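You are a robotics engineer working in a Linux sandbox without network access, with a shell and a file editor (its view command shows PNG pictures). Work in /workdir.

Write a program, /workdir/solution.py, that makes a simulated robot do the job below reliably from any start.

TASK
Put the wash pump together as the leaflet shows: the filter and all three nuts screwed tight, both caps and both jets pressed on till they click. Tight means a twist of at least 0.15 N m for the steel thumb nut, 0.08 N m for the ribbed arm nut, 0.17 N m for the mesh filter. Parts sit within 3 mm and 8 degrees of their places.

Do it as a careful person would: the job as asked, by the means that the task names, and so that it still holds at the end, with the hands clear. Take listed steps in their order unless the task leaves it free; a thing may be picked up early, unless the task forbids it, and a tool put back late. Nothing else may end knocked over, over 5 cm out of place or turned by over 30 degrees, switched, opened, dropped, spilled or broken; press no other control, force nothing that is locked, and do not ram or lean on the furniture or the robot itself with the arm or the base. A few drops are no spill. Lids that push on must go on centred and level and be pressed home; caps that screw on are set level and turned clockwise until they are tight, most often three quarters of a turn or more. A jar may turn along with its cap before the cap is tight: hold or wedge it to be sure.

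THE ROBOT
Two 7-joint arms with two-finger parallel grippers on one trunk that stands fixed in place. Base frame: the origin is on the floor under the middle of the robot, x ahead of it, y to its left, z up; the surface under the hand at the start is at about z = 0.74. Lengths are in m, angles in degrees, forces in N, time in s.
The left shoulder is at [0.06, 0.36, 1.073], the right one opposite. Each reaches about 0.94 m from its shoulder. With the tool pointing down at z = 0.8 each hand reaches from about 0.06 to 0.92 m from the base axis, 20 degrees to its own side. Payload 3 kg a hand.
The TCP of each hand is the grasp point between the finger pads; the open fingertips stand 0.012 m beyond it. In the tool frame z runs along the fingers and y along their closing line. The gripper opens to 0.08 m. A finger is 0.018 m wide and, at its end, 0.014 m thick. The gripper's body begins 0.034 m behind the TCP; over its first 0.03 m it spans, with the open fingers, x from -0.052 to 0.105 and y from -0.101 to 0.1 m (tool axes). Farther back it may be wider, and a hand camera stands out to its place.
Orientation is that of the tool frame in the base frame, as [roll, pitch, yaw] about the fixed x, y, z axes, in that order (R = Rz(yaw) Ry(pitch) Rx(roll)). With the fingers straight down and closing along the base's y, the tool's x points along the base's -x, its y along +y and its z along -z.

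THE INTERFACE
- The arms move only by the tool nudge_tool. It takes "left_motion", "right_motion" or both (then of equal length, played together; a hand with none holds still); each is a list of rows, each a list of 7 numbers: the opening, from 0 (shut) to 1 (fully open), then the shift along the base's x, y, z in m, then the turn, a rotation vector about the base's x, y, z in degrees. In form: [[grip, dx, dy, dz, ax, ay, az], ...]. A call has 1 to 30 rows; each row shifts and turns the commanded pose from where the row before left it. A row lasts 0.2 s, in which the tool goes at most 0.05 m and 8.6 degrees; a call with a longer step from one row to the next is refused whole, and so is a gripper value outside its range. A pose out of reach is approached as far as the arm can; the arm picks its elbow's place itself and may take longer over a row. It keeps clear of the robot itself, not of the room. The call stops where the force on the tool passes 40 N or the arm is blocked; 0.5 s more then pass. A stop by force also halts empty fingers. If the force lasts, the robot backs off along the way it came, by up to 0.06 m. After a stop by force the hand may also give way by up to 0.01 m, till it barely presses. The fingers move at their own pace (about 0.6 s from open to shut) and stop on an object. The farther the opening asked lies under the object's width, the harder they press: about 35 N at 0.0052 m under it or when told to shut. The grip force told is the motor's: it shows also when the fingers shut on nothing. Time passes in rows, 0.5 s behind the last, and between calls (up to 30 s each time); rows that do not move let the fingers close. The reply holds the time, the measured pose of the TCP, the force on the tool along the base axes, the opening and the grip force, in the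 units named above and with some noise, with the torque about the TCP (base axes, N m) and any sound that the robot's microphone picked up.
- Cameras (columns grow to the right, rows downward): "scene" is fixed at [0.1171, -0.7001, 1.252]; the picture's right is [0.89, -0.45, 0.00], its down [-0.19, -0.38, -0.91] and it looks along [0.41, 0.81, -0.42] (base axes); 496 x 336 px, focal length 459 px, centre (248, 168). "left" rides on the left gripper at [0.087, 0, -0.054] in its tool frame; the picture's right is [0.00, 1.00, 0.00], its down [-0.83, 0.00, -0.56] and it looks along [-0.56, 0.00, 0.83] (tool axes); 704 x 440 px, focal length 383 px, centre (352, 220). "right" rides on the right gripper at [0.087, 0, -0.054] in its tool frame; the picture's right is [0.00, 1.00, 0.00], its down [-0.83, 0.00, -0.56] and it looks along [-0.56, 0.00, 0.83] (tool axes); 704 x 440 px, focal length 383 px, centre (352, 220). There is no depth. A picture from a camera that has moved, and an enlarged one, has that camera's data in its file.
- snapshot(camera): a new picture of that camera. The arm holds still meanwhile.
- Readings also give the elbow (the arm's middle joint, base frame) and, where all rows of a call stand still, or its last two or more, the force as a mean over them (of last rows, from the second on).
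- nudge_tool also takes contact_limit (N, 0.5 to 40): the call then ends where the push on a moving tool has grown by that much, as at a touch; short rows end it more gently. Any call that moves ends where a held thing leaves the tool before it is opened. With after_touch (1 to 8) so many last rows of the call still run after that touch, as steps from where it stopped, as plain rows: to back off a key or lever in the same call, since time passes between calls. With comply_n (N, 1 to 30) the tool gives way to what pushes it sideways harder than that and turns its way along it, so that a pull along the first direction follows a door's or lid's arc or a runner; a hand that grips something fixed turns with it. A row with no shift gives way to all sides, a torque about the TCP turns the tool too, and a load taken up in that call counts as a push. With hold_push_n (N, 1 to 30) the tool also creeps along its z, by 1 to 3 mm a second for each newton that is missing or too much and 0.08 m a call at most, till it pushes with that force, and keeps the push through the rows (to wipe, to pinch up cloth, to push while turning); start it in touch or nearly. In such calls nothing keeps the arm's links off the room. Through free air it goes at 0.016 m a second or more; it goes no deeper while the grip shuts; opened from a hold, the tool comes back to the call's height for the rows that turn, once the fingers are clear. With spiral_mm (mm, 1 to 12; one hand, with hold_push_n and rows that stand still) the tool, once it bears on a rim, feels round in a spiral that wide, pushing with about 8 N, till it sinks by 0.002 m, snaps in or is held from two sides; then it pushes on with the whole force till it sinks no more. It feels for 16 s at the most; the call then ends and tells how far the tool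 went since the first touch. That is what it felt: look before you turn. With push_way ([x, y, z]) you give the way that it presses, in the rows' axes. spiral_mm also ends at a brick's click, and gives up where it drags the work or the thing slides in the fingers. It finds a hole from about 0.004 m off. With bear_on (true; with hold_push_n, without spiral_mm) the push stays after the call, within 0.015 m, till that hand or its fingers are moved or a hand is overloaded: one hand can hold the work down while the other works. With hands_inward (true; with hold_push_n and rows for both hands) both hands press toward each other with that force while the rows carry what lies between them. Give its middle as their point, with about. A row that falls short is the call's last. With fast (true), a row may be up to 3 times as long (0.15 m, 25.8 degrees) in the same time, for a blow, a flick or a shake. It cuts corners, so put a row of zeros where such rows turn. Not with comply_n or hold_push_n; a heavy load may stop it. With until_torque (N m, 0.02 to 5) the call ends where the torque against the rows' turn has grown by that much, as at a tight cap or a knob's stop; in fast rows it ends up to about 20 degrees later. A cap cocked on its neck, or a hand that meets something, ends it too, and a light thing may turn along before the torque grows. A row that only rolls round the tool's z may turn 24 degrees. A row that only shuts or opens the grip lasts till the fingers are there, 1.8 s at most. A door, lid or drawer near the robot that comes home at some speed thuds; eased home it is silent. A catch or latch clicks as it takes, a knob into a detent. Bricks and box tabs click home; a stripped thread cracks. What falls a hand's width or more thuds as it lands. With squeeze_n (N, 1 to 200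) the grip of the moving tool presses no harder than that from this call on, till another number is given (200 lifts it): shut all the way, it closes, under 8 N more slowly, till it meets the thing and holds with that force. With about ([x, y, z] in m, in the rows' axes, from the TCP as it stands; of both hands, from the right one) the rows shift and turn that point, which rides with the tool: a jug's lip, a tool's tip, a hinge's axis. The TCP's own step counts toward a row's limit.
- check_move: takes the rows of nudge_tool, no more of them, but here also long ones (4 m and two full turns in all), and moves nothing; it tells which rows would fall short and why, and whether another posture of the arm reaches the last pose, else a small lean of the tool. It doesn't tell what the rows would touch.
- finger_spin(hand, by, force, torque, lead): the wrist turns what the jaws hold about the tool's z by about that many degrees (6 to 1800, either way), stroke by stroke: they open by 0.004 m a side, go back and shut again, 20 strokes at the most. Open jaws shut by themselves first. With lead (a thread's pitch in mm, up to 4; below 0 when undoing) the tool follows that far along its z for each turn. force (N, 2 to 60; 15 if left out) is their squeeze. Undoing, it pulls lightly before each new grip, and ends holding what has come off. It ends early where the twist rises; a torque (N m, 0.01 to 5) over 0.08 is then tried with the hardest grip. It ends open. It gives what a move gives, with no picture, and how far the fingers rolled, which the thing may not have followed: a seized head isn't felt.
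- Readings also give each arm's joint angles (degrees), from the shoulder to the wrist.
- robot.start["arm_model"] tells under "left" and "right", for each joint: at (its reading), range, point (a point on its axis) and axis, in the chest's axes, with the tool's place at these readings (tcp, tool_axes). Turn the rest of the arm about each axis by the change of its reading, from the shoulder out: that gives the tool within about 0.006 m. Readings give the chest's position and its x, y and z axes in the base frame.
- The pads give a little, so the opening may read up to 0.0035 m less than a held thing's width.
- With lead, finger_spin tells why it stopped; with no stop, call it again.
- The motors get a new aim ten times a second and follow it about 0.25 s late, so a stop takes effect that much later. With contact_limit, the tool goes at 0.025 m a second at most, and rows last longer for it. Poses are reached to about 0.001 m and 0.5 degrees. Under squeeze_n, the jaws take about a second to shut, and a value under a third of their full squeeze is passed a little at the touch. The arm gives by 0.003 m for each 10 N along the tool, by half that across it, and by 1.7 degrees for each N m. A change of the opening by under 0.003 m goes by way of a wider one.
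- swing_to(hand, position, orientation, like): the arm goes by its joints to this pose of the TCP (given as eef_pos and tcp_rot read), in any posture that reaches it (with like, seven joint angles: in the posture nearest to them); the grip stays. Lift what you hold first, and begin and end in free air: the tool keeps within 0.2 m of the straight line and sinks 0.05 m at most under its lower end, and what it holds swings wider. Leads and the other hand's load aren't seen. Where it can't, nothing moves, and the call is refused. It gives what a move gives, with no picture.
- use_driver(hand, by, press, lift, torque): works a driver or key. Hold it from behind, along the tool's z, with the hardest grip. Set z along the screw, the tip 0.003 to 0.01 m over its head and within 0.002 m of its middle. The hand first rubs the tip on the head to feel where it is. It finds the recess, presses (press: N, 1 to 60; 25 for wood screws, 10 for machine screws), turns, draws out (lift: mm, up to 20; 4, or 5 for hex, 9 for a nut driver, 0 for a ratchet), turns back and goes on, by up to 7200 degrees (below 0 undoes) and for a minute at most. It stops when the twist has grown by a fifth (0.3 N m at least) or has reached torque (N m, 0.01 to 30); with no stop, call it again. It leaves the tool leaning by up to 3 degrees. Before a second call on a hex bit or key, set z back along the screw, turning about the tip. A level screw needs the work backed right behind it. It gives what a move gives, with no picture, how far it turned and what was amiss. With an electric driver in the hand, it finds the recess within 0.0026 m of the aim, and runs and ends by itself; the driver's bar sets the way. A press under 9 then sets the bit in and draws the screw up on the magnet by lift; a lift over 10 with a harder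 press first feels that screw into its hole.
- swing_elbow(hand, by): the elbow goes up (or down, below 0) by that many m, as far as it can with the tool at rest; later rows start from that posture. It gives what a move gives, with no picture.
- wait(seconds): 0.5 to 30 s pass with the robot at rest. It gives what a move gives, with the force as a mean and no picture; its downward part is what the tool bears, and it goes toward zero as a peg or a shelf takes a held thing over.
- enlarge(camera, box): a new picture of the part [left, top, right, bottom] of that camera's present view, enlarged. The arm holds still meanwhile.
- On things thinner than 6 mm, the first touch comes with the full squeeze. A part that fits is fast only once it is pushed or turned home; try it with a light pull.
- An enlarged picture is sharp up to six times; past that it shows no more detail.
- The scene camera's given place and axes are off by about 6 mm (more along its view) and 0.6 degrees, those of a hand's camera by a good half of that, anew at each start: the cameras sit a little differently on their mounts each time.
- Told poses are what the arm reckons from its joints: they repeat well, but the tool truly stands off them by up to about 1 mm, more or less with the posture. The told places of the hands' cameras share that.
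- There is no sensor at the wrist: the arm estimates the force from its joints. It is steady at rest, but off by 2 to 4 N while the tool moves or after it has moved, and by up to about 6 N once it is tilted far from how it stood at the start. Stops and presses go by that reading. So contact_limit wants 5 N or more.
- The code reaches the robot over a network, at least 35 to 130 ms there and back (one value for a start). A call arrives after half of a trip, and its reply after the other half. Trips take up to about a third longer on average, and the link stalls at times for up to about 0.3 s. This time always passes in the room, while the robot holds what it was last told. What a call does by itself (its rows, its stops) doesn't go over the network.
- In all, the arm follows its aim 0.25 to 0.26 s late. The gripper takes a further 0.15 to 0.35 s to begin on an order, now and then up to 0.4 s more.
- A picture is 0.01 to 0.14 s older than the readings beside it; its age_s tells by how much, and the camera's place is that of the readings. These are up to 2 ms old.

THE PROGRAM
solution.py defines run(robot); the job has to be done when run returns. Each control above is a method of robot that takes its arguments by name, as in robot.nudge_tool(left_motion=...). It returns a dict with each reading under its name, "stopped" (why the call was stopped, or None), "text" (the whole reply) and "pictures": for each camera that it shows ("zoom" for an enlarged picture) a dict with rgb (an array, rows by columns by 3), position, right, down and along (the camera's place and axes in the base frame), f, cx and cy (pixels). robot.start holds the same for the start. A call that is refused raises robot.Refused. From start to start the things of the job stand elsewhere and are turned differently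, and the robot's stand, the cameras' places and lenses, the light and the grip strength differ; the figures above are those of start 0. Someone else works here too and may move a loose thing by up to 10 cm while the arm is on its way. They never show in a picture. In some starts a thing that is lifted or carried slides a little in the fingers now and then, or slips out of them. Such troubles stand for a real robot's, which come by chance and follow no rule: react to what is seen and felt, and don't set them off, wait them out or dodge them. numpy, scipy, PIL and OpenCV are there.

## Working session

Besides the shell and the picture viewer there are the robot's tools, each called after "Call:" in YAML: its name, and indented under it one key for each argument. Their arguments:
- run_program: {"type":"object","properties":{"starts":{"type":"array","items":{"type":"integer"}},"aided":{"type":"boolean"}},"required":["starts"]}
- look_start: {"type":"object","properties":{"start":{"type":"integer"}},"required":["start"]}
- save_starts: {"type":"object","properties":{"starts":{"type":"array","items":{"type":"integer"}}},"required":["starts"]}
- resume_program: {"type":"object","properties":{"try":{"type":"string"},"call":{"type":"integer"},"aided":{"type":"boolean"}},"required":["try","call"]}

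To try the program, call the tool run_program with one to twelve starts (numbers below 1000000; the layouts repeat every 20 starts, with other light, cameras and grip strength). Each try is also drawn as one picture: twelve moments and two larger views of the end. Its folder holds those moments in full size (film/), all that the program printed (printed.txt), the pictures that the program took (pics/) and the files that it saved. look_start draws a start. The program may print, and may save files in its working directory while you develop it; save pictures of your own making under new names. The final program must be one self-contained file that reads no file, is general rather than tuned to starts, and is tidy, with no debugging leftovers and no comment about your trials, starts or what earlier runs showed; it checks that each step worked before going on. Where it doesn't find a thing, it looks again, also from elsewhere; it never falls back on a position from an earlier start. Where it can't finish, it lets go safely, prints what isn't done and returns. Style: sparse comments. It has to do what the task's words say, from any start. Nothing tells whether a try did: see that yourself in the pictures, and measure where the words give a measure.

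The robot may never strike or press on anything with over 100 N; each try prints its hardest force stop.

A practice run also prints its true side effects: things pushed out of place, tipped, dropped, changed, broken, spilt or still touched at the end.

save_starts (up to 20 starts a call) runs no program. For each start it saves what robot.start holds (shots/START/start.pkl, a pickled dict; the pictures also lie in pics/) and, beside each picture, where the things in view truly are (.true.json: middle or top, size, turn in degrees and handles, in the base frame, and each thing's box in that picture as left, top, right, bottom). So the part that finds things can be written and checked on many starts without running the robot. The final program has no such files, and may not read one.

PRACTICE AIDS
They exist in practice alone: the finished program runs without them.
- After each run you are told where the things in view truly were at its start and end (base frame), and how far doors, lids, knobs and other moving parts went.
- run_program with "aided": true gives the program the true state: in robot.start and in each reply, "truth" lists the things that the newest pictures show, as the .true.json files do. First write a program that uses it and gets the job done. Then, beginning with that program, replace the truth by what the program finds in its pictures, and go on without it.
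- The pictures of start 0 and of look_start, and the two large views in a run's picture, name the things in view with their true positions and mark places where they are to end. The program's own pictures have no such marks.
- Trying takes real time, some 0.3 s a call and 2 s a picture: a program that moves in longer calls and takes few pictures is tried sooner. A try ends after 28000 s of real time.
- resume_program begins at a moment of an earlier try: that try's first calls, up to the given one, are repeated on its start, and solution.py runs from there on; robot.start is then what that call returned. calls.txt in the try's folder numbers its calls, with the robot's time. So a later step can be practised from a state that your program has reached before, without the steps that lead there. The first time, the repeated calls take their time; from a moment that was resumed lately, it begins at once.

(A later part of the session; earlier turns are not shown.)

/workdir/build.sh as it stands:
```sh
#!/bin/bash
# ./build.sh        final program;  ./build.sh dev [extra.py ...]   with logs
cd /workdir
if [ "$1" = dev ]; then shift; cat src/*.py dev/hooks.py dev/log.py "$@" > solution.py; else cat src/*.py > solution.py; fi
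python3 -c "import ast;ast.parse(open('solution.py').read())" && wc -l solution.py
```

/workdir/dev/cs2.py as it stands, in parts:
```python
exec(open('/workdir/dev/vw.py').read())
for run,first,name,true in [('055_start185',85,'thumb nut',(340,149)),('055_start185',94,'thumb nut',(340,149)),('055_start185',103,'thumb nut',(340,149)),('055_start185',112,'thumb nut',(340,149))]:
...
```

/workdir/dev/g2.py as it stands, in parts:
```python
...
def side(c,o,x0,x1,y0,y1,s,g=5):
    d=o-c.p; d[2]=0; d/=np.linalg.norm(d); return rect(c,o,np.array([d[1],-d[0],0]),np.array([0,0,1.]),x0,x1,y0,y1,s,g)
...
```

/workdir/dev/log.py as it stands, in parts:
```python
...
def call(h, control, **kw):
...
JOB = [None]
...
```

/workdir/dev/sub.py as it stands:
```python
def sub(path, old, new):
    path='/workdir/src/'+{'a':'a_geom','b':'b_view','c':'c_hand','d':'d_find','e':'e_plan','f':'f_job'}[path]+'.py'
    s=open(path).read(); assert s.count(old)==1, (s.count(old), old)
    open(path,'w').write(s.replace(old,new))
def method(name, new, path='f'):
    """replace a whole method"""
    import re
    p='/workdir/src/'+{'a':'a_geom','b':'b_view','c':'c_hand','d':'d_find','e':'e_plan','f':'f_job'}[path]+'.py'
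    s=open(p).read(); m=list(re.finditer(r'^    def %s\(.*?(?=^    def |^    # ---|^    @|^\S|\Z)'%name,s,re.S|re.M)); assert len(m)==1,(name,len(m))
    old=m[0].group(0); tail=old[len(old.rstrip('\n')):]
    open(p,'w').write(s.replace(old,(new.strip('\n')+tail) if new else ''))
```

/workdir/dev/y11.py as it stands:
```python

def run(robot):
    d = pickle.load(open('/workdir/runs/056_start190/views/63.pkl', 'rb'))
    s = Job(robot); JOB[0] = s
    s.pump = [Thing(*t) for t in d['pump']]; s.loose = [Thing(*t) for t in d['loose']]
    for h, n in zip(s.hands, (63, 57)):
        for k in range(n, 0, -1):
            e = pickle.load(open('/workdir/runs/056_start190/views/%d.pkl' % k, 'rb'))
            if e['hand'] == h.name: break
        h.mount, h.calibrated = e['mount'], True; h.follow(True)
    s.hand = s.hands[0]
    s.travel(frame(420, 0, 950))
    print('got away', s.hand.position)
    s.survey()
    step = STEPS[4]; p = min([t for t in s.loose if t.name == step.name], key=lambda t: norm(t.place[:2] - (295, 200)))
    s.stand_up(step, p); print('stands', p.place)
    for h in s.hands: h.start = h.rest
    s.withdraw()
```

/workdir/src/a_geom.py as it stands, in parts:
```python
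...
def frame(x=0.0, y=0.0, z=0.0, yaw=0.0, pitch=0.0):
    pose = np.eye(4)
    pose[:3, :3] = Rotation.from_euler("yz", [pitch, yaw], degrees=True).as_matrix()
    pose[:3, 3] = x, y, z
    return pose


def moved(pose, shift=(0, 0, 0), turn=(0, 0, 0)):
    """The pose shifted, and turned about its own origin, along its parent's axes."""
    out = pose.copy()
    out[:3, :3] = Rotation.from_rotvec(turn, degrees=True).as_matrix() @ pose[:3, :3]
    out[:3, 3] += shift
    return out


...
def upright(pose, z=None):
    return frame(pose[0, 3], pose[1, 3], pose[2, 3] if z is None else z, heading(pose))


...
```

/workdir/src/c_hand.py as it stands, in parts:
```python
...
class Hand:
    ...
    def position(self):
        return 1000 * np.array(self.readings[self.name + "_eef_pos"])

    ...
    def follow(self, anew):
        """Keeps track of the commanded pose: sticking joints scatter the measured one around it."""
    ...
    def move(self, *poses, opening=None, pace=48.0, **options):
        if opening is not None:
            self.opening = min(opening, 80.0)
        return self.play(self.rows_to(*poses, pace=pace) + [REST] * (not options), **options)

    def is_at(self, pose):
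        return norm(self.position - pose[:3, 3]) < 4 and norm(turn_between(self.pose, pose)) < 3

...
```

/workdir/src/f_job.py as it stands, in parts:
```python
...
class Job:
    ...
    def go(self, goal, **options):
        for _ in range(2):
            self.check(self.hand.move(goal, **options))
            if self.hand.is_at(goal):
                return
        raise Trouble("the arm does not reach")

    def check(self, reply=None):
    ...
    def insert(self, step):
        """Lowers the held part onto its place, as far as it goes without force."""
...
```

```bash
cd /workdir && sed -n 1,420p src/f_job.py
```

```text
# ---------------------------------------------------------------- the job

@dataclass(frozen=True)
class Step:
    """Heights are those of the part's foot, in the frame of its base."""
    name: str
    base: str
    site: tuple
    entry: float            # where it first meets the base
    stop: float             # how far the hand lowers it
    home: float
    hold: float             # the height of the grasp point over the foot
    width: float
    squeeze: float
    snaps: bool = False
    pitch: float = 0.0
    turn: float = 0.0       # what its thread takes once it has caught, with some to spare
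    torque: float = 0.0
    creep: float = 0.0      # how far the housing may turn along with it
    spare: float = 6.0      # by how much the fingers open to let go


AXIS = (0.0, 0.0)
STEPS = [
    Step("seal", "housing", SHAFT, 46, 17.4, 12, 14.2, 22, 15, spare=3.5),
    Step("impeller", "housing", SHAFT, 46, 20, 20, 22.5, 16, 25),
    Step("impeller cap", "housing", SHAFT, 46, 41.2, 40, 14.2, 15, 25, snaps=True),
    Step("cover", "housing", SHAFT, 50, 30, 30, 54, 18, 30),
    *[Step("thumb nut", "housing", stud, 48, 40, 34, 20, 23.7, 35, pitch=1.0, turn=2500, torque=0.15) for stud in STUDS],
    Step("valve", "housing", SEAT, 38, 14, 14, 38, 10, 20),
    Step("valve cap", "housing", SEAT, 38, 32, 30, 22, 31, 35, snaps=True),
    Step("filter", "housing", SUMP, 30, 13, 10.3, 45, 52, 18, pitch=6.0, turn=170, torque=0.17, creep=12),
    Step("strainer", "filter", AXIS, 46, 26, 26, 38.5, 16, 25),
    Step("thrust ring", "cover", AXIS, 76, 40, 40, 14.2, 30, 25),
    Step("spray arm", "cover", AXIS, 76, 50, 50, 14.2, 34, 30),
    Step("arm nut", "cover", AXIS, 76, 75.2, 66.3, 16, 29.4, 21, pitch=1.75, turn=2085, torque=0.08),
    *[Step("jet", "spray arm", at, 17, 9, 10, 14.5, 16, 35, snaps=True) for at in PEGS],
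]
ARM = next(step for step in STEPS if step.name == "spray arm")
ARM_BY_RIM = replace(ARM, hold=22.8)     # over the blades: at any yaw, but too weak to fit it with
YAWS = np.arange(-150.0, 151, 5)
PITCHES = (-28.0, 48.0)     # how far the hand can tilt either way near the table
FRICTION = 0.36             # of the finger pads
TRIES = 12


def fallen_grasp(part, rest, turn, aside, pitch):
    """The hand's pose on a fallen part, and the width between the fingers: across the part, or over its ends."""
    shape, over_ends = part.shape, turn % 180 > 0 and is_lying(rest)
    point = apply(part.pose @ rest, (0, 0, shape.height / 2 if over_ends else shape.waist[1]))
    pose = frame(*point, heading(part.pose) + turn, pitch) @ frame(aside, 0, max(over_ends * (shape.mouth - 3), 7))
    pose[2, 3] = max(pose[2, 3], part.ground + lowest(pitch))
    if not over_ends:
        return pose, 2 * shape.waist[0]
    across = apply(inv(pose) @ part.pose @ rest, shape.edges[:, :3])[:, 1]
    return pose @ frame(y=(across.min() + across.max()) / 2), np.ptp(across)


def relocate(things, pose):
    """Gives the first thing that pose, and takes the others along."""
    change = pose @ inv(things[0].pose)
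    for thing in things:
        thing.pose = change @ thing.pose


class Job:
    def __init__(self, robot):
        readings = dict(robot.start)
        self.robot, self.hands = robot, [Hand(robot, name, readings) for name in ("right", "left")]
        self.hand, self.todo, self.fitted = self.hands[1], list(STEPS), {}
        self.pump, self.loose, self.mistaken, self.lost = [], [], [], []
        self.terrain, self.surveys, self.stale, self.fresh = None, 0, True, False
        self.held, self.grasp, self.grasp_seen, self.placed = None, None, None, None
        self.width, self.unloaded = 0.0, 0.0

    # ------------------------------------------------ getting about

    def tops(self, but=None):
        return np.vstack([self.terrain.tops] + [thing.tops for thing in self.pump + self.loose if thing is not but])

    def travel(self, goal, opening=None):
        """Goes up, across at a safe height and down to the goal."""
        hand, heights = self.hand, [TABLE + 150]
        if hand.is_at(moved(goal, (0, 0, hand.position[2] - goal[2, 3]))):
            heights = [goal[2, 3]]
        elif self.terrain:
            load = (self.held.shape.half.max(), -self.grasp[2, 3]) if self.held else (0, 0)
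            tops, pose, heights = self.tops(), hand.aim, []
            for shift, turn in [REST] + hand.rows_to(goal, pace=20):
                pose = moved(pose, shift, turn)
                heights.append(safe_height(tops, pose, max(hand.opening, opening or 0), load))
        start, end, over = (moved(pose, (0, 0, max(height - pose[2, 3], 0)))
                            for pose, height in ((hand.aim, max(heights)), (goal, max(heights)), (goal, heights[-1])))
        if start[2, 3] > hand.aim[2, 3] + 1:
            self.check(hand.move(start))
            if not hand.is_at(start):
                self.go(upright(start))
        hand.follow(True)
        hand.opening = hand.opening if opening is None else opening
        self.check(hand.move(end))
        if not hand.is_at(end):
            hand.move(moved(hand.aim, (0, 0, 50)))
            hand.swing(moved(end, (0, 0, 50)))
        if hand.position[2] > over[2, 3] + 30:
            self.go(over)
        if not hand.is_at(goal):
            self.go(goal, contact_limit=15)

    def hover(self, pose):
        """Goes as near to a pose to look from as the arm's reach and the room allow."""
        pose = self.hand.within_reach(pose)
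        if self.terrain:
            pose[2, 3] = max(pose[2, 3], safe_height(self.tops(), pose, 80, (0, 0)))
        self.travel(self.hand.within_reach(pose), 80)

    def go(self, goal, **options):
        for _ in range(2):
            self.check(self.hand.move(goal, **options))
            if self.hand.is_at(goal):
                return
        raise Trouble("the arm does not reach")

    def check(self, reply=None):
        if self.held and self.hand.gap < self.width - 5:
            self.lost = [self.held]
            self.let_go(self.todo[0])
            raise Trouble("it left the fingers")
        # Fingers that are slow to open make the robot report a loss.
        if reply and reply["stopped"] and "left the tool" not in reply["stopped"]:
            raise Trouble("the hand met something")

    def use(self, hand):
        if hand is not self.hand:
            self.travel(self.hand.rest)
            self.hand = hand

    # ------------------------------------------------ finding things

    def survey(self):
        """Looks over the table with both hands, from other places each time."""
        y, yaw = [(200, 0), (150, -25), (230, 25)][self.surveys % 3]
        self.surveys += 1
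        views = {}
        for hand in self.hands if not self.terrain else sorted(self.hands, key=lambda hand: hand is not self.hand):
            self.use(hand)
            views[hand] = []
            for x in (740, 570, 400):
                self.hover(aimed_at((x, y * hand.side, TABLE), 420, yaw * hand.side, 22))
                views[hand].append(hand.look())
        self.find_housing(list(views.values()))
        for hand in reversed(self.hands):
            if not hand.calibrated:
                self.use(hand)
                self.calibrate()
        self.find_parts(list(views.values()))
        self.terrain = Terrain(sum(views.values(), []), self.pump + self.loose)
        self.stale = False

    def find_housing(self, groups):
        shape, found = SHAPES["housing"], []
        for views in groups:
            for _, (_, pose) in spot(views, "housing", 2):
                view = max(views, key=lambda view: view.shows(apply(pose, shape.edges[:, :3])).sum())
                found.append(self.match_housing(view, pose, 14, (-3, 0, 3, 177, 180, 183)))
        pose, share = max(found, key=lambda match: match[1])
        if share < 0.35:
            raise Trouble("the housing is not to be seen")
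        self.pump = self.pump or [Thing("housing", pose)]
        relocate(self.pump, upright(pose, TABLE))

    def match_housing(self, view, pose, span, turns):
        rotor = self.rotor()
        fixed = [thing for thing in self.pump if thing not in rotor]
        shape = Assembly(fixed, fixed[0].pose) if fixed else SHAPES["housing"]
        screens = self.load(view) + [(thing.shape, pose @ inv(self.pump[0].pose) @ thing.pose) for thing in rotor]
        pose = search([view], shape, pose, span, turns, screens)
        if not view.hand.calibrated:
            pose = fit([view], shape, pose, (6, 6, 6, 0.5, 0.5, 2), 6.0, screens)[0]
        return fit([view], shape, pose, (3, 3, 1.5, 0.3, 0.3, 1.5), 2.5, screens)

    def rotor(self):
        return [thing for thing in self.pump if thing.name in ("spray arm", "jet")]

    def load(self, view):
        return [(self.held.shape, view.tool @ self.grasp)] if self.held else []

    def calibrate(self):
        """Finds how the camera sits on the hand, from views of the housing."""
        hand, housing, views = self.hand, self.pump[0].pose, []
        middle = apply(housing, (0, 0, DECK))
        for turn, pitch, aside in ((100, 0, 0), (55, 22, 30), (20, 0, -30), (-15, -10, 30), (-50, 12, -30), (-85, 0, 0)):
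            yaw = hand.easy_yaw(middle) + hand.side * turn
            self.hover(aimed_at(middle, 215, yaw, pitch) @ frame(y=aside))
            views.append(hand.look())

        def unpack(x):
            return moved(MOUNT, x[:3], x[3:6]), moved(housing, x[6:9], (0, 0, x[9]))

        def misfit(x):
            mount, pose = unpack(x)
            deck, out = pose @ frame(z=DECK), [x[:3] / 3, x[3:6] / 0.4, x[8:9] + housing[2, 3] - TABLE]
            for tool, seen in sights:
                seen = tool @ mount @ seen
                out += [(seen[:3, 3] - deck[:3, 3]) / 0.25, turn_between(deck, seen) / 0.1]
            return np.concatenate(out)

        for span in (14, 3, 2):
            matches = [(view, *self.match_housing(view, housing, span, (-2, 0, 2))) for view in views]
            best = max(share for _, _, share in matches)
            sights = [(view.tool, inv(view.camera) @ pose @ frame(z=DECK))
                      for view, pose, share in matches if share > max(0.4, 0.75 * best)]
            result = least_squares(misfit, np.zeros(10), loss="soft_l1")
            hand.mount, housing = unpack(result.x)
        if len(sights) < 5 or abs(result.fun).max() > 14:
            hand.mount = MOUNT
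            raise Trouble("the views of the housing do not agree")
        hand.calibrated = True
        relocate(self.pump, housing)

    def find_parts(self, groups):
        """Shares out the likeliest places among the parts. A part is likelier near where it was last seen,
        and less likely far to the side of the housing, where other kits lie."""
        names, housing, found = [step.name for step in self.todo[bool(self.placed):]], self.pump[0], []
        for score, part in self.candidates(groups, set(names)):
            before = [thing.place for thing in self.loose + self.lost if thing.name == part.name]
            distance = min((norm(part.place[:2] - place[:2]) for place in before), default=np.inf)
            aside = part.place[1] - housing.place[1]
            found.append((score * (1 / (1 + (aside / 400) ** 8) + 3 * np.exp(-(distance / 130) ** 2)), part))
        self.loose = []
        for score, part in sorted(found, key=lambda entry: -entry[0]):
            others = self.loose + [thing for thing in self.mistaken if thing.name == part.name]
            if score > 0.08 and part.name in names and not any(other.covers(part.place, 6) for other in others):
                names.remove(part.name)
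                self.loose.append(part)

    def candidates(self, groups, names):
        """What looks like a part on the mat, or like a lost part on the housing, with its score."""
        housing, block, lost = self.pump[0], copy.copy(SHAPES["housing"]), {part.name for part in self.lost}
        block.tops = block.tops[block.tops[:, 1] < 63]      # without the outlet
        for view in sum(groups, []):
            view.masked = silhouettes(view, [(block, housing.pose)] + self.pump[1:], 1)
        for name, views in product(names, groups):
            on_mat = spot(views, name, 20 if name in lost else 5)
            yield from ((score, part) for score, part in on_mat if not housing.covers(part.place, 6))
        for view in sum(groups, []):
            view.masked = 1 - silhouettes(view, [housing], 20) | silhouettes(view, self.pump[1:], 1)
        for name, views in product(lost, groups):
            on_deck = spot(views, name, 3, TABLE + DECK)
            yield from ((0.6 * score, part) for score, part in on_deck if housing.covers(part.place, 2))

    def neighbours(self, part):
        return [thing for thing in self.pump + self.loose if thing is not part and norm(thing.place - part.place) < 160]

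    def locate(self, part):
        """Looks at a part from three sides; returns the way it lies, or None if it is not there."""
        hand, views = self.hand, []
        for turn in np.array([-120, 0, 120]) + (30, -30, 0)[self.surveys % 3]:
            self.hover(aimed_at(part.place + [0, 0, 10], 220, hand.easy_yaw(part.place) + turn))
            views.append(hand.look(corners(*part), 30))
        pose, rest, share = resting_pose(views, part, self.neighbours(part))
        if share < 0.42:
            return None
        part.pose = pose
        self.terrain.forget(part)
        return rest

    def sight(self, part, view, span):
        """Updates the pose of a part on the table; tells whether it is there. A last look may be blocked."""
        shape = part.shape
        turns = {0: [0], 90: range(0, 90, 3), 180: (-6, -3, 0, 3, 6)}[shape.period]
        screens = self.neighbours(part)
        pose = search([view], shape, part.pose, span, turns, screens) if span else part.pose
        pose, share = fit([view], shape, pose, (3, 3, 0.4, 0.05, 0.05, 3 * bool(shape.period)), 2.0, screens)
        if share > 0.4:
            part.pose = upright(pose)
        return share > 0.4 or not span and len(view.edges_of(*part, screens)) < 0.4 * len(view.edges_of(*part))

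    def sight_pump(self, span):
        view = self.hand.look()
        pose, share = self.match_housing(view, upright(self.pump[0].pose), span, (-2, 0, 2))
        if share < 0.62:
            rough = self.match_housing(view, upright(self.pump[0].pose), 30, range(-20, 21, 3))[0]
            pose, share = max((pose, share), self.match_housing(view, upright(rough), 4, range(-3, 4)), key=lambda match: match[1])
        if share < 0.35:
            raise Trouble("the housing is not where it was")
        relocate(self.pump, upright(pose))
        if self.rotor():
            self.sight_arm(view)

    def sight_arm(self, view):
        """Finds how the spray arm has turned on its spindle."""
        arm, cover = self.rotor()[0], next(thing for thing in self.pump if thing.name == "cover")
        screens = [thing for thing in self.pump if thing.name in ("arm nut", "jet")] + self.load(view)
        start = frame(*apply(cover.pose, (0, 0, ARM.home)), heading(arm.pose))
        best = None, 0.0
        for turns in (range(-2, 3), range(-16, 17), np.arange(-90, 90, 1.5)):
            if best[1] < 0.55:
                pose = search([view], arm.shape, start, 2, turns, screens)
                match = fit([view], arm.shape, pose, (0.2, 0.2, 0.3, 0.1, 0.1, 2), 2.0, screens)
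                best = max(best, match, key=lambda match: match[1])
        if best[1] < 0.42:
            raise Trouble("the spray arm is not to be made out")
        relocate(self.rotor(), upright(best[0]))

    # ------------------------------------------------ choosing hands and yaws

    def base(self, step):
        return next(thing for thing in self.pump if thing.name == step.base)

    def site(self, step, z):
        return apply(self.base(step).pose, (*step.site, z))

    def pick_yaw(self, hand, step, part):
        """The best yaw to take the part with, and its merit."""
        easy = hand.easy_yaw(part.place)
        rooms = clearances(self.tops(part), part.place + [0, 0, step.hold], step.width + 12, easy + YAWS, part.shape.radius)
        if step is ARM:
            skew = abs(wrap(easy + YAWS - heading(part.pose), 180))
            rooms -= 0.15 * np.maximum(skew - 5, 0) + 50 * (skew > 18)
        merits = rooms - hand.strain(part.place, YAWS)
        return easy + YAWS[merits.argmax()], merits.max()

    def place_yaws(self, hand, step):
        """The yaws from which to fit the part, with the room at each; a screw needs room for its strokes."""
        point = self.site(step, min(step.stop, step.home + 3) + step.hold)
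        yaws = hand.easy_yaw(point) + YAWS
        rooms = clearances(self.tops(), point, step.width + step.spare, yaws, 0 if step.pitch else 8)
        if step.pitch:
            rooms = np.lib.stride_tricks.sliding_window_view(np.pad(rooms, 6, constant_values=-9), 13).min(1)
        dx, dy, _ = self.pump[0].place - point
        outward = np.minimum(dx * np.cos(np.radians(yaws)) + dy * np.sin(np.radians(yaws)) + 40, 0)
        return yaws, rooms, rooms - hand.strain(point, YAWS) + 0.03 * outward

    def sweep(self, step):
        """The first and the last yaw of a clockwise stroke."""
        yaws, rooms, merits = self.place_yaws(self.hand, step)
        enough = min(rooms[merits.argmax()], 6)
        first = last = merits.argmax()
        for _ in range(12):
            first += rooms[min(first + 1, len(yaws) - 1)] >= enough
            last -= rooms[max(last - 1, 0)] >= enough
        return yaws[first] + 30 - step.creep, yaws[last] - 30

    def fetch(self, step):
        """Takes the step's part with a hand that can fit it; it is first brought to a better place if need be."""
        grasps = [ARM, ARM_BY_RIM] if step is ARM else [step]
        for _ in range(3):
            parts = [thing for thing in self.loose if thing.name == step.name]
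            if not parts:
                self.mistaken = []
                raise Trouble(f"no {step.name} is to be seen")
            fitting = {hand: self.place_yaws(hand, step)[2].max() for hand in self.hands}
            taking = {plan: self.pick_yaw(*plan)[1] - 11 * (plan[1] is not step) for plan in product(self.hands, grasps, parts)}
            fitter, (taker, grasp, part) = max(product(fitting, taking), key=lambda pair: (
                fitting[pair[0]] + taking[pair[1]] - 7 * (pair[0] is not pair[1][0])))
            self.use(taker)
            self.pick(grasp, part)
            if taker is fitter and grasp is step:
                return
            self.put_down(grasp)
        raise Trouble(f"no hand both takes and fits the {step.name}")

    # ------------------------------------------------ taking and leaving

    def pick(self, step, part):
        hand = self.hand

        def above(height):
            return frame(*part.place[:2], part.ground + step.hold + height, yaw)

        yaw = self.pick_yaw(hand, step, part)[0]
        self.travel(above(110 - step.hold + part.shape.height / 2), step.width + 12)
        view = hand.look()
        if not self.sight(part, view, 12):
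            raise Trouble(f"the {step.name} is not where it was")
        if self.terrain.changed(view, self.pump + self.loose, part.place) and not self.fresh:
            raise Trouble("something has moved")
        yaw = self.pick_yaw(hand, step, part)[0]
        self.travel(above(part.shape.height + 32 - step.hold))
        for height, span in ((0, 4), (None, 0)):
            if not self.sight(part, hand.look(corners(*part), 8), span):
                raise Trouble(f"the {step.name} is not where it was")
            if height is not None:
                self.go(above(height), contact_limit=10)
        self.take_hold(part, step.width, step.squeeze)
        self.note_grasp()

    def close_on(self, part, width, squeeze):
        hand = self.hand
        hand.grip(0, squeeze_n=squeeze)
        if not -4.5 < hand.gap - width < 2:
            hand.grip(width + 10)
            raise Trouble(f"the fingers did not close on the {part.name}")

    def take_hold(self, part, width, squeeze):
        self.close_on(part, width, squeeze)
        (self.pump if part in self.pump else self.loose).remove(part)
        self.held, self.placed, self.width = part, None, width
        self.grasp = self.grasp_seen = inv(self.hand.pose) @ part.pose

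    def note_grasp(self):
        """Notes how the part sits in the fingers, which have centred it between them."""
        self.grasp[1, 3] = 0
        seen, share = self.see_grasp(self.grasp, (0,))
        self.grasp_seen = seen if share > 0.3 else self.grasp
        self.grasp[1, 3] = self.grasp_seen[1, 3]

    def see_grasp(self, grasp, drops):
        shape = self.held.shape
        view = self.hand.look(corners(shape, self.hand.pose @ grasp), 6).from_hand()
        slack = (0.03, 0.5, 1.0, 0.1, 0.3, 1.0 * bool(shape.period))
        fits = [fit([view], shape, moved(grasp, (0, 0, -drop)), slack, 1.5) for drop in drops]
        return max(fits, key=lambda match: match[1])

    def check_grasp(self):
        """Follows a part that has slid in the fingers."""
        seen, share = self.see_grasp(self.grasp_seen, (0, 2, 4, -2))
        shift, turn = seen[:3, 3] - self.grasp_seen[:3, 3], turn_between(self.grasp_seen, seen)
```

```bash
cd /workdir && sed -n 420,900p src/f_job.py
```

```text
        shift, turn = seen[:3, 3] - self.grasp_seen[:3, 3], turn_between(self.grasp_seen, seen)
        if share > 0.3 and (norm(shift) > 0.7 or norm(turn) > 1.5):
            self.grasp, self.grasp_seen = moved(self.grasp, shift, turn), seen

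    def carrying(self, point, yaw):
        """The hand's pose that has the held part upright, with its foot at the point."""
        return frame(*point, yaw + heading(self.grasp)) @ inv(self.grasp)

    def let_go(self, step):
        hand, part = self.hand, self.held
        part.pose, self.held = hand.pose @ self.grasp, None
        on_pump = norm(part.place[:2] - self.site(step, 0)[:2]) < 8
        if on_pump:
            self.placed = part
            self.pump.append(part)
        else:
            part.pose = upright(part.pose, TABLE)
            self.loose.append(part)
        hand.grip(self.width + (step.spare if on_pump else 10))

    def put_down(self, step):
        """Stands the held part on a free piece of the mat that both hands reach."""
        hand, shape, cells = self.hand, self.held.shape, self.terrain.cells
        room = self.terrain.room(self.pump + self.loose)
        far = np.max([other.distance(cells) for other in self.hands], axis=0)
        merit = np.minimum(room - shape.half.max(), 55) - 0.5 * np.maximum(far - 700, 0) - 0.02 * abs(cells[..., 0] - 450)
        spot = Thing(step.name, frame(*cells[np.unravel_index(merit.argmax(), merit.shape)]))
        yaws = hand.easy_yaw(spot.place) + YAWS
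        merits = clearances(self.tops(), spot.place + [0, 0, step.hold], step.width + 12, yaws) - (YAWS / 90) ** 2
        for k, yaw in enumerate(yaws):
            spot.pose = frame(*spot.place, yaw + heading(self.grasp))
            cols, rows = np.int32((spot.tops[:, :2] - AREA[0]) / Terrain.CELL + 0.5).T
            merits[k] += min(room[np.clip(rows, 0, room.shape[0] - 1), np.clip(cols, 0, room.shape[1] - 1)].min(), 20)
        yaw = yaws[merits.argmax()]
        self.travel(self.carrying(spot.place + [0, 0, 12], yaw))
        self.check_grasp()
        hand.move(self.carrying(spot.place - [0, 0, 2], yaw), pace=2, contact_limit=6)
        self.let_go(step)

    # ------------------------------------------------ standing fallen parts up

    def stand_up(self, step, part):
        """Makes sure of a part; brings it into the open if it is hemmed in, and tips it upright if it has fallen over."""
        self.use(min(self.hands, key=lambda hand: hand.strain(part.place)))
        bench = None
        for _ in range(8):
            rest = self.locate(part)
            if rest is None:
                self.loose.remove(part)
                (self.lost if bench is not None else self.mistaken).append(part)
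                raise Trouble(f"the {step.name} is not where it seemed to be")
            room = clearances(self.tops(part), part.place + [0, 0, step.hold], step.width + 12, YAWS).max()
            if tilt(rest) < 5 and (room > 2 or bench is not None):
                return
            bench = self.bench(part) if bench is None else bench
            if tilt(rest) > 170:
                part.pose = frame(*part.place, heading(bench))
            if norm(part.place - bench[:3, 3]) < 25 and abs(wrap(heading(part.pose) - heading(bench))) < 20:
                self.shift(step, part, rest, bench, 0, 0, PITCHES)
            else:
                self.shift(step, part, rest, bench, *self.free_side(part, rest, bench), (0, 0))
        raise Trouble(f"the {step.name} does not stand up")

    def bench(self, part):
        """A free place on the mat, and a yaw at which the hand can tilt both ways there."""
        hand, tops, benches = self.hand, self.tops(part), []
        cells = self.terrain.cells[::4, ::4]
        room = self.terrain.room([thing for thing in self.pump + self.loose if thing is not part])[::4, ::4]
        merits = 0.2 * np.minimum(room, 65) - 0.05 * np.maximum(abs(hand.distance(cells) - 480) - 90, 0)
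        merits -= 0.03 * np.maximum(30 - hand.side * cells[..., 1], 0)
        best = np.argsort(-merits, axis=None)[:120]
        for point, merit in zip(cells.reshape(-1, 3)[best], merits.ravel()[best]):
            yaws = hand.easy_yaw(point) - hand.side * np.array([45, 25, 65])
            rooms = np.min([clearances(tops, point + [0, 0, lowest(pitch)], 60, yaws, 0, pitch) for pitch in PITCHES], axis=0)
            merit += rooms.max() - hand.strain(point) - 0.005 * norm(point - part.place)
            benches.append((merit, frame(*point, yaws[rooms.argmax()])))
        return max(benches, key=lambda entry: entry[0])[1]

    def free_side(self, part, rest, bench):
        """The turn against a fallen part's heading, and the offset along the pads, with which the hand takes it best."""
        hand, tops, merits = self.hand, self.tops(part), {}
        for turn, aside in product(range(-165, 181, 15), (0, -5, 5)):
            pose, width = fallen_grasp(part, rest, turn, aside, 0)
            room = clearances(tops, pose[:3, 3], width + 10, [heading(pose)])[0]
            here, there = (wrap(heading(at) + turn - hand.easy_yaw(at[:3, 3])) for at in (part.pose, bench))
            strain = hand.strain(part.place, here) + hand.strain(bench[:3, 3], there) + 30 * (abs(here) > 155)
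            slant = is_lying(rest) * (4 * (turn % 180 > 0) + 8 * (turn % 90 > 0) + 0.1 * abs(wrap(turn, 90)))
            merits[turn, aside] = min(room, 4 * room - 9) - strain - slant - 1.6 * abs(aside) - 60 * (width > 70)
        return max(merits, key=merits.get)

    def shift(self, step, part, rest, bench, turn, aside, pitches):
        """Takes a fallen part with the hand at the first pitch, and leaves it on the bench at the second."""
        hand = self.hand
        pose, width = fallen_grasp(part, rest, turn, aside, pitches[0])
        self.come_down(pose, width + 10)
        # A part that is taken aslant turns as the fingers close.
        if turn % 90 and is_lying(rest):
            hand.grip(0, squeeze_n=step.squeeze)
            width = max(hand.gap, 8)
        self.take_hold(part, width, step.squeeze)
        self.go(moved(hand.aim, (0, 0, 30)))
        pitch = min(pitches[1], pitches[0] + tilt(rest))
        goal = frame(*bench[:2, 3], 0, heading(bench) + turn, pitch)
        goal[2, 3] = TABLE + max(-1 - apply(goal @ self.grasp @ rest, part.shape.edges[:, :3])[:, 2].min(), lowest(pitch))
        self.come_down(goal)
        self.grasp = self.grasp @ rest @ frame(z=part.shape.height / 2)
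        self.let_go(step)
        self.check(hand.move(moved(hand.aim, (0, 0, 60))))

    def come_down(self, goal, opening=None):
        """Tilts the hand well over the goal, and lowers it gently."""
        above = moved(goal, (0, 0, 30))
        self.travel(upright(above), opening)
        self.go(above)
        self.go(moved(goal, (0, 0, 6)), contact_limit=12)
        self.hand.move(goal, pace=2, contact_limit=6)
        self.check()

    # ------------------------------------------------ fitting

    def fitting_yaw(self, step):
        if step.pitch:
            return self.sweep(step)[0]
        yaws, _, merits = self.place_yaws(self.hand, step)
        period = self.held.shape.period
        if period:
            merits = merits - 50 * (abs(wrap(yaws + heading(self.grasp) - heading(self.pump[0].pose), period)) > 2.6)
        return yaws[merits.argmax()]

    def goal(self, step, z, yaw):
        if self.held.shape.period:
            yaw += wrap(heading(self.pump[0].pose) - yaw - heading(self.grasp), self.held.shape.period)
        return self.carrying(self.site(step, z), yaw)

    def depth(self, step):
        """The height of the held part's foot on its base."""
        return (inv(self.base(step).pose) @ self.hand.pose @ self.grasp)[2, 3]

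    def insert(self, step):
        """Lowers the held part onto its place, as far as it goes without force."""
        hand = self.hand
        pump_top = max(thing.tops[:, 2].max() for thing in self.pump) - self.base(step).place[2]
        self.travel(self.goal(step, pump_top + 25, self.fitting_yaw(step)))
        self.sight_pump(12)
        yaw = self.fitting_yaw(step)
        self.travel(self.goal(step, step.entry + 15, yaw))
        for attempt in range(3):
            self.sight_pump(3)
            self.check_grasp()
            self.go(self.goal(step, step.entry + 3, yaw))
            hand.clicked, self.unloaded = False, hand.force[2]
            hand.move(self.goal(step, step.stop - 0.7, yaw), pace=2, contact_limit=6)
            if not self.is_in(step) and (attempt or step.pitch):
                hand.play([REST] * 3, hold_push_n=8, spiral_mm=2 + attempt)
                self.lift(step.stop - 0.7 - self.depth(step), 2)
            if self.is_in(step) or not self.draw_off(step):
                return
        raise Trouble(f"the {step.name} does not go on")

    def draw_off(self, step):
        """Lifts the held part off its place, unless it holds fast there."""
        depth = self.depth(step)
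        if self.lift(step.entry + 6 - depth, 3)["stopped"] and self.depth(step) < step.entry + 3:
            self.lift(depth - self.depth(step), 2)
            return False
        self.go(moved(self.hand.aim, (0, 0, step.entry + 15 - self.depth(step))))
        self.hand.follow(True)
        return True

    def is_in(self, step):
        self.check()
        return self.hand.clicked or self.depth(step) < step.stop + 1.8

    def lift(self, by, pace):
        """Moves up or down till the hand feels resistance."""
        return self.hand.move(moved(self.hand.aim, (0, 0, by)), pace=pace, contact_limit=6)

    def press(self):
        """Pushes down, harder and harder, till it clicks."""
        hand = self.hand
        for _ in range(12):
            if hand.clicked or hand.force[2] - self.unloaded > 27:
                break
            hand.play([((0, 0, -1.2), REST[1]), REST, REST])
        hand.play([((0, 0, 0.25 * max(hand.force[2] - self.unloaded, 0)), REST[1])])
        return hand.clicked

    def press_with_fingertips(self, step):
        hand = self.hand
        yaws, _, merits = self.place_yaws(hand, step)
        top = self.placed.place + [0, 0, self.placed.shape.height + 12]
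        self.travel(frame(*top + [0, 0, 8], yaws[merits.argmax()]), 0)
        hand.clicked, self.unloaded = False, hand.force[2]
        self.lift(-10, 2)
        self.press()

    def screw(self, step, over, beyond):
        """Turns the part down by count and somewhat beyond, as the wrist's torque reading is too noisy to stop by;
        the fingers slip at twice its torque. Tells whether the part then resists with more than its torque."""
        hand, opening = self.hand, step.width + step.spare
        first, last = self.sweep(step)
        total = min(step.turn, 360 * (over + beyond) / step.pitch)
        strokes = int(np.ceil(total / (first - last)))
        angle, lead = total / strokes, step.pitch * total / strokes / 360

        def start(left):
            return frame(*self.site(step, step.home + max(left, min(over, 3)) + step.hold), first)

        def roll(by, pace):
            count = int(abs(by) / pace) + 1
            return [(REST[0], (0, 0, by / count))] * count

        self.travel(start(over), opening)
        free = hand.force
        for left in over - lead * np.arange(strokes):
            sink = start(left - lead)[:3, 3] - start(left)[:3, 3]
            rows = [(*REST, 0), *roll(-angle, 24), (sink, REST[1]), (*REST, opening), *roll(angle, 24), REST]
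            reply = hand.play(rows, squeeze_n=round(2 * step.torque / FRICTION / (step.width / 1000)))
            if reply["stopped"]:
                hand.grip(opening)
            self.check(reply)
            if norm((hand.force - free)[:2]) > 6.5:
                return False
        for _ in range(2):
            self.go(start(0))
            self.close_on(self.placed, step.width, step.squeeze)
            resists = hand.play(roll(max(last - first, -54), 12), until_torque=max(step.torque + 0.01, 0.12))["stopped"]
            hand.grip(opening)
            if resists:
                return True
        return False

    def inspect(self, step):
        """Looks at the placed part from above; returns how far it stands over its home."""
        hand, part = self.hand, self.placed
        if not part:
            raise Trouble(f"the {step.name} was let go beside its place")
        point = self.site(step, step.home + part.shape.height + 50)
        yaw = hand.yaw if norm(hand.position[:2] - point[:2]) < 8 else self.sweep(step)[0]
        self.travel(frame(*point, yaw), step.width + step.spare)
        self.sight_pump(3)
        view = hand.look(corners(part.shape, frame(*self.site(step, step.stop), heading(part.pose))), 14)
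        screens = [thing for thing in self.pump if thing is not part]
        slack, best = (0.3, 0.3, 2, 0.5, 0.5, 2 * bool(part.shape.period)), (None, 0.0)
        for z in np.arange(step.home, step.entry + 2, 2.0):
            match = fit([view], part.shape, frame(*self.site(step, z), heading(part.pose)), slack, 1.5, screens)
            best = max(best, match, key=lambda match: match[1])
            if best[1] > 0.5 and z > step.stop:
                break
        if best[1] < 0.35:
            self.pump.remove(part)
            self.placed, self.lost = None, [part]
            raise Trouble(f"the {step.name} is not on the pump")
        over = (inv(self.base(step).pose) @ best[0])[2, 3] - step.home
        part.pose = frame(*self.site(step, step.home + over * (over > 1)), heading(best[0]))
        return over

    def set_on(self, step):
        hand = self.hand
        self.insert(step)
        if step.snaps:
            self.press()
        if step.pitch:
            point, lead = (hand.aim @ self.grasp)[:3, 3], np.array([0, 0, step.pitch / 360])
            hand.move(*(self.carrying(point - lead * turn, hand.yaw - turn) for turn in range(15, 61, 15)))
        self.let_go(step)

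    def reach_placed(self, step):
        yaws, _, merits = self.place_yaws(self.hand, step)
        self.travel(frame(*self.placed.place + [0, 0, step.hold], yaws[merits.argmax()]), step.width + step.spare)

    def set_on_anew(self, step):
        self.reach_placed(step)
        self.take_hold(self.placed, step.width, step.squeeze)
        self.note_grasp()
        if self.draw_off(step):
            self.set_on(step)
        else:
            self.let_go(step)

    def askew(self):
        """The turn that would bring the spray arm into line with the housing."""
        return wrap(heading(self.pump[0].pose) - heading(self.rotor()[0].pose), 180)

    def line_up_arm(self, step):
        hand, arm, turn = self.hand, self.rotor()[0].pose, self.askew()
        self.reach_placed(step)
        hand.grip(0, squeeze_n=step.squeeze)
        hand.move(*(arm @ frame(yaw=k * turn) @ inv(arm) @ hand.aim for k in (0.25, 0.5, 0.75, 1)), contact_limit=8)
        hand.grip(step.width + step.spare)
        relocate(self.rotor(), arm @ frame(yaw=turn))

    def finish(self, step):
        """Checks the placed part, and brings it home if it is not there yet."""
        rounds, resisted, pressed, before = 0, False, False, np.inf
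        for _ in range(7):
            over = self.inspect(step)
            loose_play = max(step.stop - step.home, 1) + 2.5 if step.snaps or step.pitch else 1.5
            if over > loose_play or step.pitch and over > max(before - 0.5, 1.5):
                self.set_on_anew(step)
                rounds, resisted, before = 0, False, np.inf
            elif step.snaps and not (self.hand.clicked or pressed and over < 0.5):
                self.press_with_fingertips(step)
                pressed = True
            elif step.pitch and not (resisted and over < 0.8 or rounds > 1 and over < 1.1):
                resisted = self.screw(step, max(over, 0), 0.5 if over < 1.5 else 1.1 if rounds else 2)
                rounds, before = rounds + 1, over
            elif step.base == "spray arm" and abs(self.askew()) > 2.5:
                self.line_up_arm(step)
            else:
                return
        raise Trouble(f"the {step.name} does not go home")

    def do(self, step):
        self.placed, self.lost = self.fitted.get(step), []
        for hand in self.hands:
            hand.clicked, hand.popped, hand.failures = False, False, []
        for attempt in range(TRIES):
            try:
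                if self.held:
                    self.put_down(step)
                self.fresh = self.stale
                if self.stale:
                    self.survey()
                if self.placed:
                    self.use(max(self.hands, key=lambda hand: self.place_yaws(hand, step)[2].max()))
                else:
                    for part in [thing for thing in self.loose if attempt and thing.name == step.name]:
                        self.stand_up(step, part)
                    self.fetch(step)
                    self.set_on(step)
                self.finish(step)
                return True
            except (Trouble, self.robot.Refused) as trouble:
                print(f"{step.name}: {trouble}")
                self.hand.failures.append(self.hand.pose)
                self.stale = True
        return False

    def unload(self):
        """Leaves what the hand holds on the mat, or else where it is."""
        try:
            self.put_down(self.todo[0])
        finally:
            if self.held:
                self.let_go(self.todo[0])

    def withdraw(self):
        """Takes the empty hands back to where they began."""
        for hand in sorted(self.hands, key=lambda hand: hand is not self.hand):
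            self.hand = hand
            for action in [self.unload] * bool(self.held) + [lambda: self.travel(hand.start)]:
                try:
                    action()
                except (Trouble, self.robot.Refused) as trouble:
                    print(f"Withdrawing: {trouble}")

    def run(self):
        while self.todo and self.do(self.todo[0]):
            step = self.todo.pop(0)
            self.fitted[step] = self.placed
            # What was heard to pop off is pressed home again, unless it lies under the cover.
            if not step.snaps and any(hand.popped for hand in self.hands):
                self.todo[:0] = [done for done in self.fitted if done.snaps and done.site != SHAFT]
        self.withdraw()
        print("Not done: " + ", ".join(step.name for step in self.todo) if self.todo else "The pump is put together.")


def run(robot):
    Job(robot).run()
```

```bash
cd /workdir && export OPENBLAS_NUM_THREADS=1 && python3 - <<'EOF'
import sys
sys.path.insert(0,'/workdir/dev')
from sub import *
sub('f','''            if not hand.is_at(start):
                self.go(upright(start))
''','''            # An elbow that comes too near the other arm is freed by a step to the hand's own side.
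            if not hand.is_at(start):
                hand.follow(True)
                self.check(hand.move(moved(hand.aim, (0, 60 * hand.side, 0)), contact_limit=10))
                self.go(moved(start, (0, 60 * hand.side, 0)))
''')
EOF
./build.sh dev dev/y11.py
```

```text
1830 solution.py
```

Call:
resume_program:
  try: "056_start190"
  call: 216
  aided: true

```text
start 190: the program crashed; ended at 407 s after 4 calls; force stops 0; side effects: none; picture: runs/059_start190/film.png
truly, at the start (base frame, m): pump housing middle [0.56, -0.029, 0.764], turned -78.0 degrees; shaft seal middle [0.377, 0.21, 0.744], turned -31.0 degrees; pump impeller middle [0.344, 0.113, 0.75], turned 6.0 degrees; pump cover middle [0.633, 0.193, 0.778], turned 5.0 degrees; thrust ring middle [0.475, 0.318, 0.745], turned -138.0 degrees; spare spray arm middle [0.353, -0.044, 0.749], turned -86.0 degrees; drain valve middle [0.535, 0.192, 0.757], turned 55.0 degrees; coarse strainer middle [0.546, -0.197, 0.759], turned -25.0 degrees; impeller cap middle [0.411, 0.102, 0.745], turned -177.0 degrees; steel thumb nut middle [0.42, -0.204, 0.749], turned 156.0 degrees; steel thumb nut middle [0.45, -0.262, 0.749], turned 155.0 degrees; ribbed arm nut middle [0.277, -0.03, 0.748], turned -123.0 degrees; spray jet middle [0.273, 0.075, 0.746], turned -6.0 degrees; spray jet middle [0.401, -0.143, 0.746], turned -76.0 degrees; valve cap middle [0.659, -0.203, 0.752], turned 132.0 degrees; mesh filter middle [0.277, -0.106, 0.763], turned 153.0 degrees
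truly, at the end (base frame, m): pump housing middle [0.56, -0.029, 0.764], turned -78.0 degrees; shaft seal middle [0.377, 0.21, 0.744], turned -31.0 degrees; pump impeller middle [0.344, 0.113, 0.75], turned 6.0 degrees; pump cover middle [0.633, 0.193, 0.778], turned 5.0 degrees; thrust ring middle [0.475, 0.318, 0.745], turned -138.0 degrees; spare spray arm middle [0.353, -0.044, 0.749], turned -86.0 degrees; drain valve middle [0.535, 0.192, 0.757], turned 55.0 degrees; coarse strainer middle [0.546, -0.197, 0.759], turned -25.0 degrees; impeller cap middle [0.411, 0.102, 0.745], turned -177.0 degrees; steel thumb nut middle [0.42, -0.204, 0.749], turned 156.0 degrees; steel thumb nut middle [0.294, 0.201, 0.75], turned 75.0 degrees; ribbed arm nut middle [0.452, 0.171, 0.748], turned -64.0 degrees; spray jet middle [0.273, 0.075, 0.746], turned -6.0 degrees; spray jet middle [0.401, -0.143, 0.746], turned -76.0 degrees; valve cap middle [0.659, -0.203, 0.752], turned 132.0 degrees; mesh filter middle [0.277, -0.106, 0.763], turned 153.0 degrees
Traceback (most recent call last):
  File "solution.py", line 1824, in run
    s.travel(frame(420, 0, 950))
    ~~~~~~~~^^^^^^^^^^^^^^^^^^^^
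  File "solution.py", line 993, in travel
    self.go(moved(start, (0, 60 * hand.side, 0)))
    ~~~~~~~^^^^^^^^^^^^^^^^^^^^^^^^^^^^^^^^^^^^^^
  File "solution.py", line 1017, in go
    raise Trouble("the arm does not reach")
<run_path>.Trouble: the arm does not reach
```

```bash
cd /workdir && cat runs/059_start190/printed.txt | tail -20; tail -8 runs/059_start190/calls.txt | cut -c1-600; cat dev/hooks.py | head -60
```

```text
Traceback (most recent call last):
  File "solution.py", line 1824, in run
    s.travel(frame(420, 0, 950))
    ~~~~~~~~^^^^^^^^^^^^^^^^^^^^
  File "solution.py", line 993, in travel
    self.go(moved(start, (0, 60 * hand.side, 0)))
    ~~~~~~~^^^^^^^^^^^^^^^^^^^^^^^^^^^^^^^^^^^^^^
  File "solution.py", line 1017, in go
    raise Trouble("the arm does not reach")
<run_path>.Trouble: the arm does not reach
213 398.1 s nudge_tool
214 399.7 s nudge_tool
215 400.9 s nudge_tool
216 401.8 s nudge_tool
217 402.6 s nudge_tool
218 405.6 s nudge_tool
219 406.6 s nudge_tool
220 407.4 s nudge_tool


# ======== dev hooks
import os, pickle, time
_fit = fit
_count = [0]
SAVE = True
def overlay(view, shape, pose, screens=(), col=(255, 0, 0), im=None):
    im = view.rgb.copy() if im is None else im
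    e = view.edges_of(shape, pose, screens)
    if len(e):
        for u, v in view.project(apply(pose, e[:, :3])):
            cv2.circle(im, (int(u * 16), int(v * 16)), 9, col, -1, cv2.LINE_AA, 4)
    return im
def fit(views, shape, pose, slack, reach=2.0, screens=()):
    out, share = _fit(views, shape, pose, slack, reach, screens)
    if SAVE:
        name = ([k for k, s in SHAPES.items() if s is shape] + ['housing'])[0].replace(' ', '')
        _count[0] += 1
        im = np.ascontiguousarray(overlay(views[-1], shape, out, screens)[::-1, ::-1, ::-1])
        cv2.putText(im, '%.2f' % share, (3, 430), 0, 0.6, (0, 255, 255), 2)
        os.makedirs('fits', exist_ok=True); cv2.imwrite('fits/%03d_%s.jpg' % (_count[0], name), im)
    return out, share
def show(T):
    return '(%.2f %.2f %.2f | %.2f %.2f %.1f)' % (*T[:3, 3], np.degrees(-T[1, 2]), np.degrees(T[0, 2]), heading(T))
NAMES = {'pump housing': 'housing', 'shaft seal': 'seal', 'pump impeller': 'impeller', 'pump cover': 'cover', 'spare spray arm': 'spray arm', 'drain valve': 'valve',
         'coarse strainer': 'strainer', 'steel thumb nut': 'thumb nut', 'ribbed arm nut': 'arm nut', 'spray jet': 'jet', 'mesh filter': 'filter'}
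def true_poses(T):
    out = []
    for t in T:
        n = NAMES.get(t['name'], t['name'])
        P = frame(t['centre'][0] * 1000, t['centre'][1] * 1000, t['foot_top_z'][0] * 1000, t['yaw'])
        if n == 'housing': P = P @ frame(0, -10)
        out.append((n, P))
    return out
```

```bash
cd /workdir && cat > dev/y13.py <<'EOF'

def run(robot):
    s = Job(robot); JOB[0] = s
    h = s.hand = s.hands[0]
    h.follow(True)
    def st(tag, r=None):
        print(tag, h.position.round(), h.readings['right_elbow'], h.readings['right_joint angles'], (r or {}).get('stopped'), (r or {}).get('text', '')[:260].replace('\n', ' '))
    st('start')
    for by in (0.1, 0.1):
        try:
            r = h.call('swing_elbow', hand='right', by=by); h.follow(True); st('elbow', r)
        except Exception as e: print('refused', e)
        r = h.move(moved(h.aim, (0, 0, 60))); h.follow(True); st('rise', r)
    r = h.move(frame(420, 0, 950)); st('away', r)
EOF
./build.sh dev dev/y13.py
```

```text
1826 solution.py
```

Call:
resume_program:
  try: "056_start190"
  call: 216
  aided: true

```text
start 190: the program ran to its end; ended at 406 s after 5 calls; force stops 0; side effects: none; picture: runs/060_start190/film.png
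truly, at the start (base frame, m): pump housing middle [0.56, -0.029, 0.764], turned -78.0 degrees; shaft seal middle [0.377, 0.21, 0.744], turned -31.0 degrees; pump impeller middle [0.344, 0.113, 0.75], turned 6.0 degrees; pump cover middle [0.633, 0.193, 0.778], turned 5.0 degrees; thrust ring middle [0.475, 0.318, 0.745], turned -138.0 degrees; spare spray arm middle [0.353, -0.044, 0.749], turned -86.0 degrees; drain valve middle [0.535, 0.192, 0.757], turned 55.0 degrees; coarse strainer middle [0.546, -0.197, 0.759], turned -25.0 degrees; impeller cap middle [0.411, 0.102, 0.745], turned -177.0 degrees; steel thumb nut middle [0.42, -0.204, 0.749], turned 156.0 degrees; steel thumb nut middle [0.45, -0.262, 0.749], turned 155.0 degrees; ribbed arm nut middle [0.277, -0.03, 0.748], turned -123.0 degrees; spray jet middle [0.273, 0.075, 0.746], turned -6.0 degrees; spray jet middle [0.401, -0.143, 0.746], turned -76.0 degrees; valve cap middle [0.659, -0.203, 0.752], turned 132.0 degrees; mesh filter middle [0.277, -0.106, 0.763], turned 153.0 degrees
truly, at the end (base frame, m): pump housing middle [0.56, -0.029, 0.764], turned -78.0 degrees; shaft seal middle [0.377, 0.21, 0.744], turned -31.0 degrees; pump impeller middle [0.344, 0.113, 0.75], turned 6.0 degrees; pump cover middle [0.633, 0.193, 0.778], turned 5.0 degrees; thrust ring middle [0.475, 0.318, 0.745], turned -138.0 degrees; spare spray arm middle [0.353, -0.044, 0.749], turned -86.0 degrees; drain valve middle [0.535, 0.192, 0.757], turned 55.0 degrees; coarse strainer middle [0.546, -0.197, 0.759], turned -25.0 degrees; impeller cap middle [0.411, 0.102, 0.745], turned -177.0 degrees; steel thumb nut middle [0.42, -0.204, 0.749], turned 156.0 degrees; steel thumb nut middle [0.294, 0.201, 0.75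], turned 75.0 degrees; ribbed arm nut middle [0.452, 0.171, 0.748], turned -64.0 degrees; spray jet middle [0.273, 0.075, 0.746], turned -6.0 degrees; valve cap middle [0.659, -0.203, 0.752], turned 132.0 degrees; mesh filter middle [0.277, -0.106, 0.763], turned 153.0 degrees; blue button middle [0.355, 0.36, 0.747], turned -90.0 degrees
start [296. 196. 813.] [-0.083, -0.084, 1.173] [-49.7, -63.8, 122.3, 108.1, 6.7, 45.3, -76.6] None 
elbow [296. 196. 813.] [-0.0778, -0.0828, 1.1781] [-50.7, -62.6, 123.4, 108.1, 4.3, 45.3, -75.0] None clock: 402.8 left_eef_pos: [0.3794, 0.5003, 1.0593] left_tcp_rot: [179.7, -0.1, -179.8] left_ft_force: [0.5, -0.4, 1.6] left_ft_torque: [0.04, 0.04, -0.02] left_finger_gap: 0.0801 left_grip_force: 0.1 left_joint angles: [-65.6, -44.9, 38.4, 152.6, 27.9, 67.9, 
rise [296. 196. 813.] [-0.0778, -0.0828, 1.1781] [-50.7, -62.6, 123.4, 108.1, 4.3, 45.3, -75.0] None clock: 403.6 left_eef_pos: [0.3795, 0.5003, 1.0592] left_tcp_rot: [179.7, -0.1, -179.8] left_ft_force: [1.0, -0.8, 1.2] left_ft_torque: [0.04, 0.09, -0.01] left_finger_gap: 0.0801 left_grip_force: 0.1 left_joint angles: [-65.6, -44.9, 38.4, 152.6, 27.9, 67.9, 
elbow [296. 196. 813.] [-0.0778, -0.0828, 1.1781] [-50.7, -62.6, 123.4, 108.1, 4.3, 45.3, -75.0] None clock: 404.5 left_eef_pos: [0.3795, 0.5003, 1.0593] left_tcp_rot: [179.7, -0.1, -179.8] left_ft_force: [0.9, -0.7, 1.3] left_ft_torque: [0.03, 0.07, -0.02] left_finger_gap: 0.0801 left_grip_force: 0.0 left_joint angles: [-65.6, -44.9, 38.4, 152.6, 27.9, 67.9, 
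rise [296. 196. 813.] [-0.0778, -0.0828, 1.1781] [-50.7, -62.6, 123.4, 108.1, 4.3, 45.3, -75.0] None clock: 405.3 left_eef_pos: [0.3795, 0.5003, 1.0592] left_tcp_rot: [179.7, -0.1, -179.8] left_ft_force: [0.7, -0.8, 1.3] left_ft_torque: [0.05, 0.05, -0.02] left_finger_gap: 0.0801 left_grip_force: 0.1 left_joint angles: [-65.6, -44.9, 38.4, 152.6, 27.9, 67.9, 
away [296. 196. 813.] [-0.0778, -0.0828, 1.1781] [-50.7, -62.6, 123.4, 108.1, 4.3, 45.3, -75.0] None clock: 406.1 left_eef_pos: [0.3795, 0.5003, 1.0592] left_tcp_rot: [179.7, -0.1, -179.8] left_ft_force: [1.0, -0.7, 1.3] left_ft_torque: [0.03, 0.09, -0.03] left_finger_gap: 0.0801 left_grip_force: 0.1 left_joint angles: [-65.6, -44.9, 38.4, 152.6, 27.9, 67.9,
```

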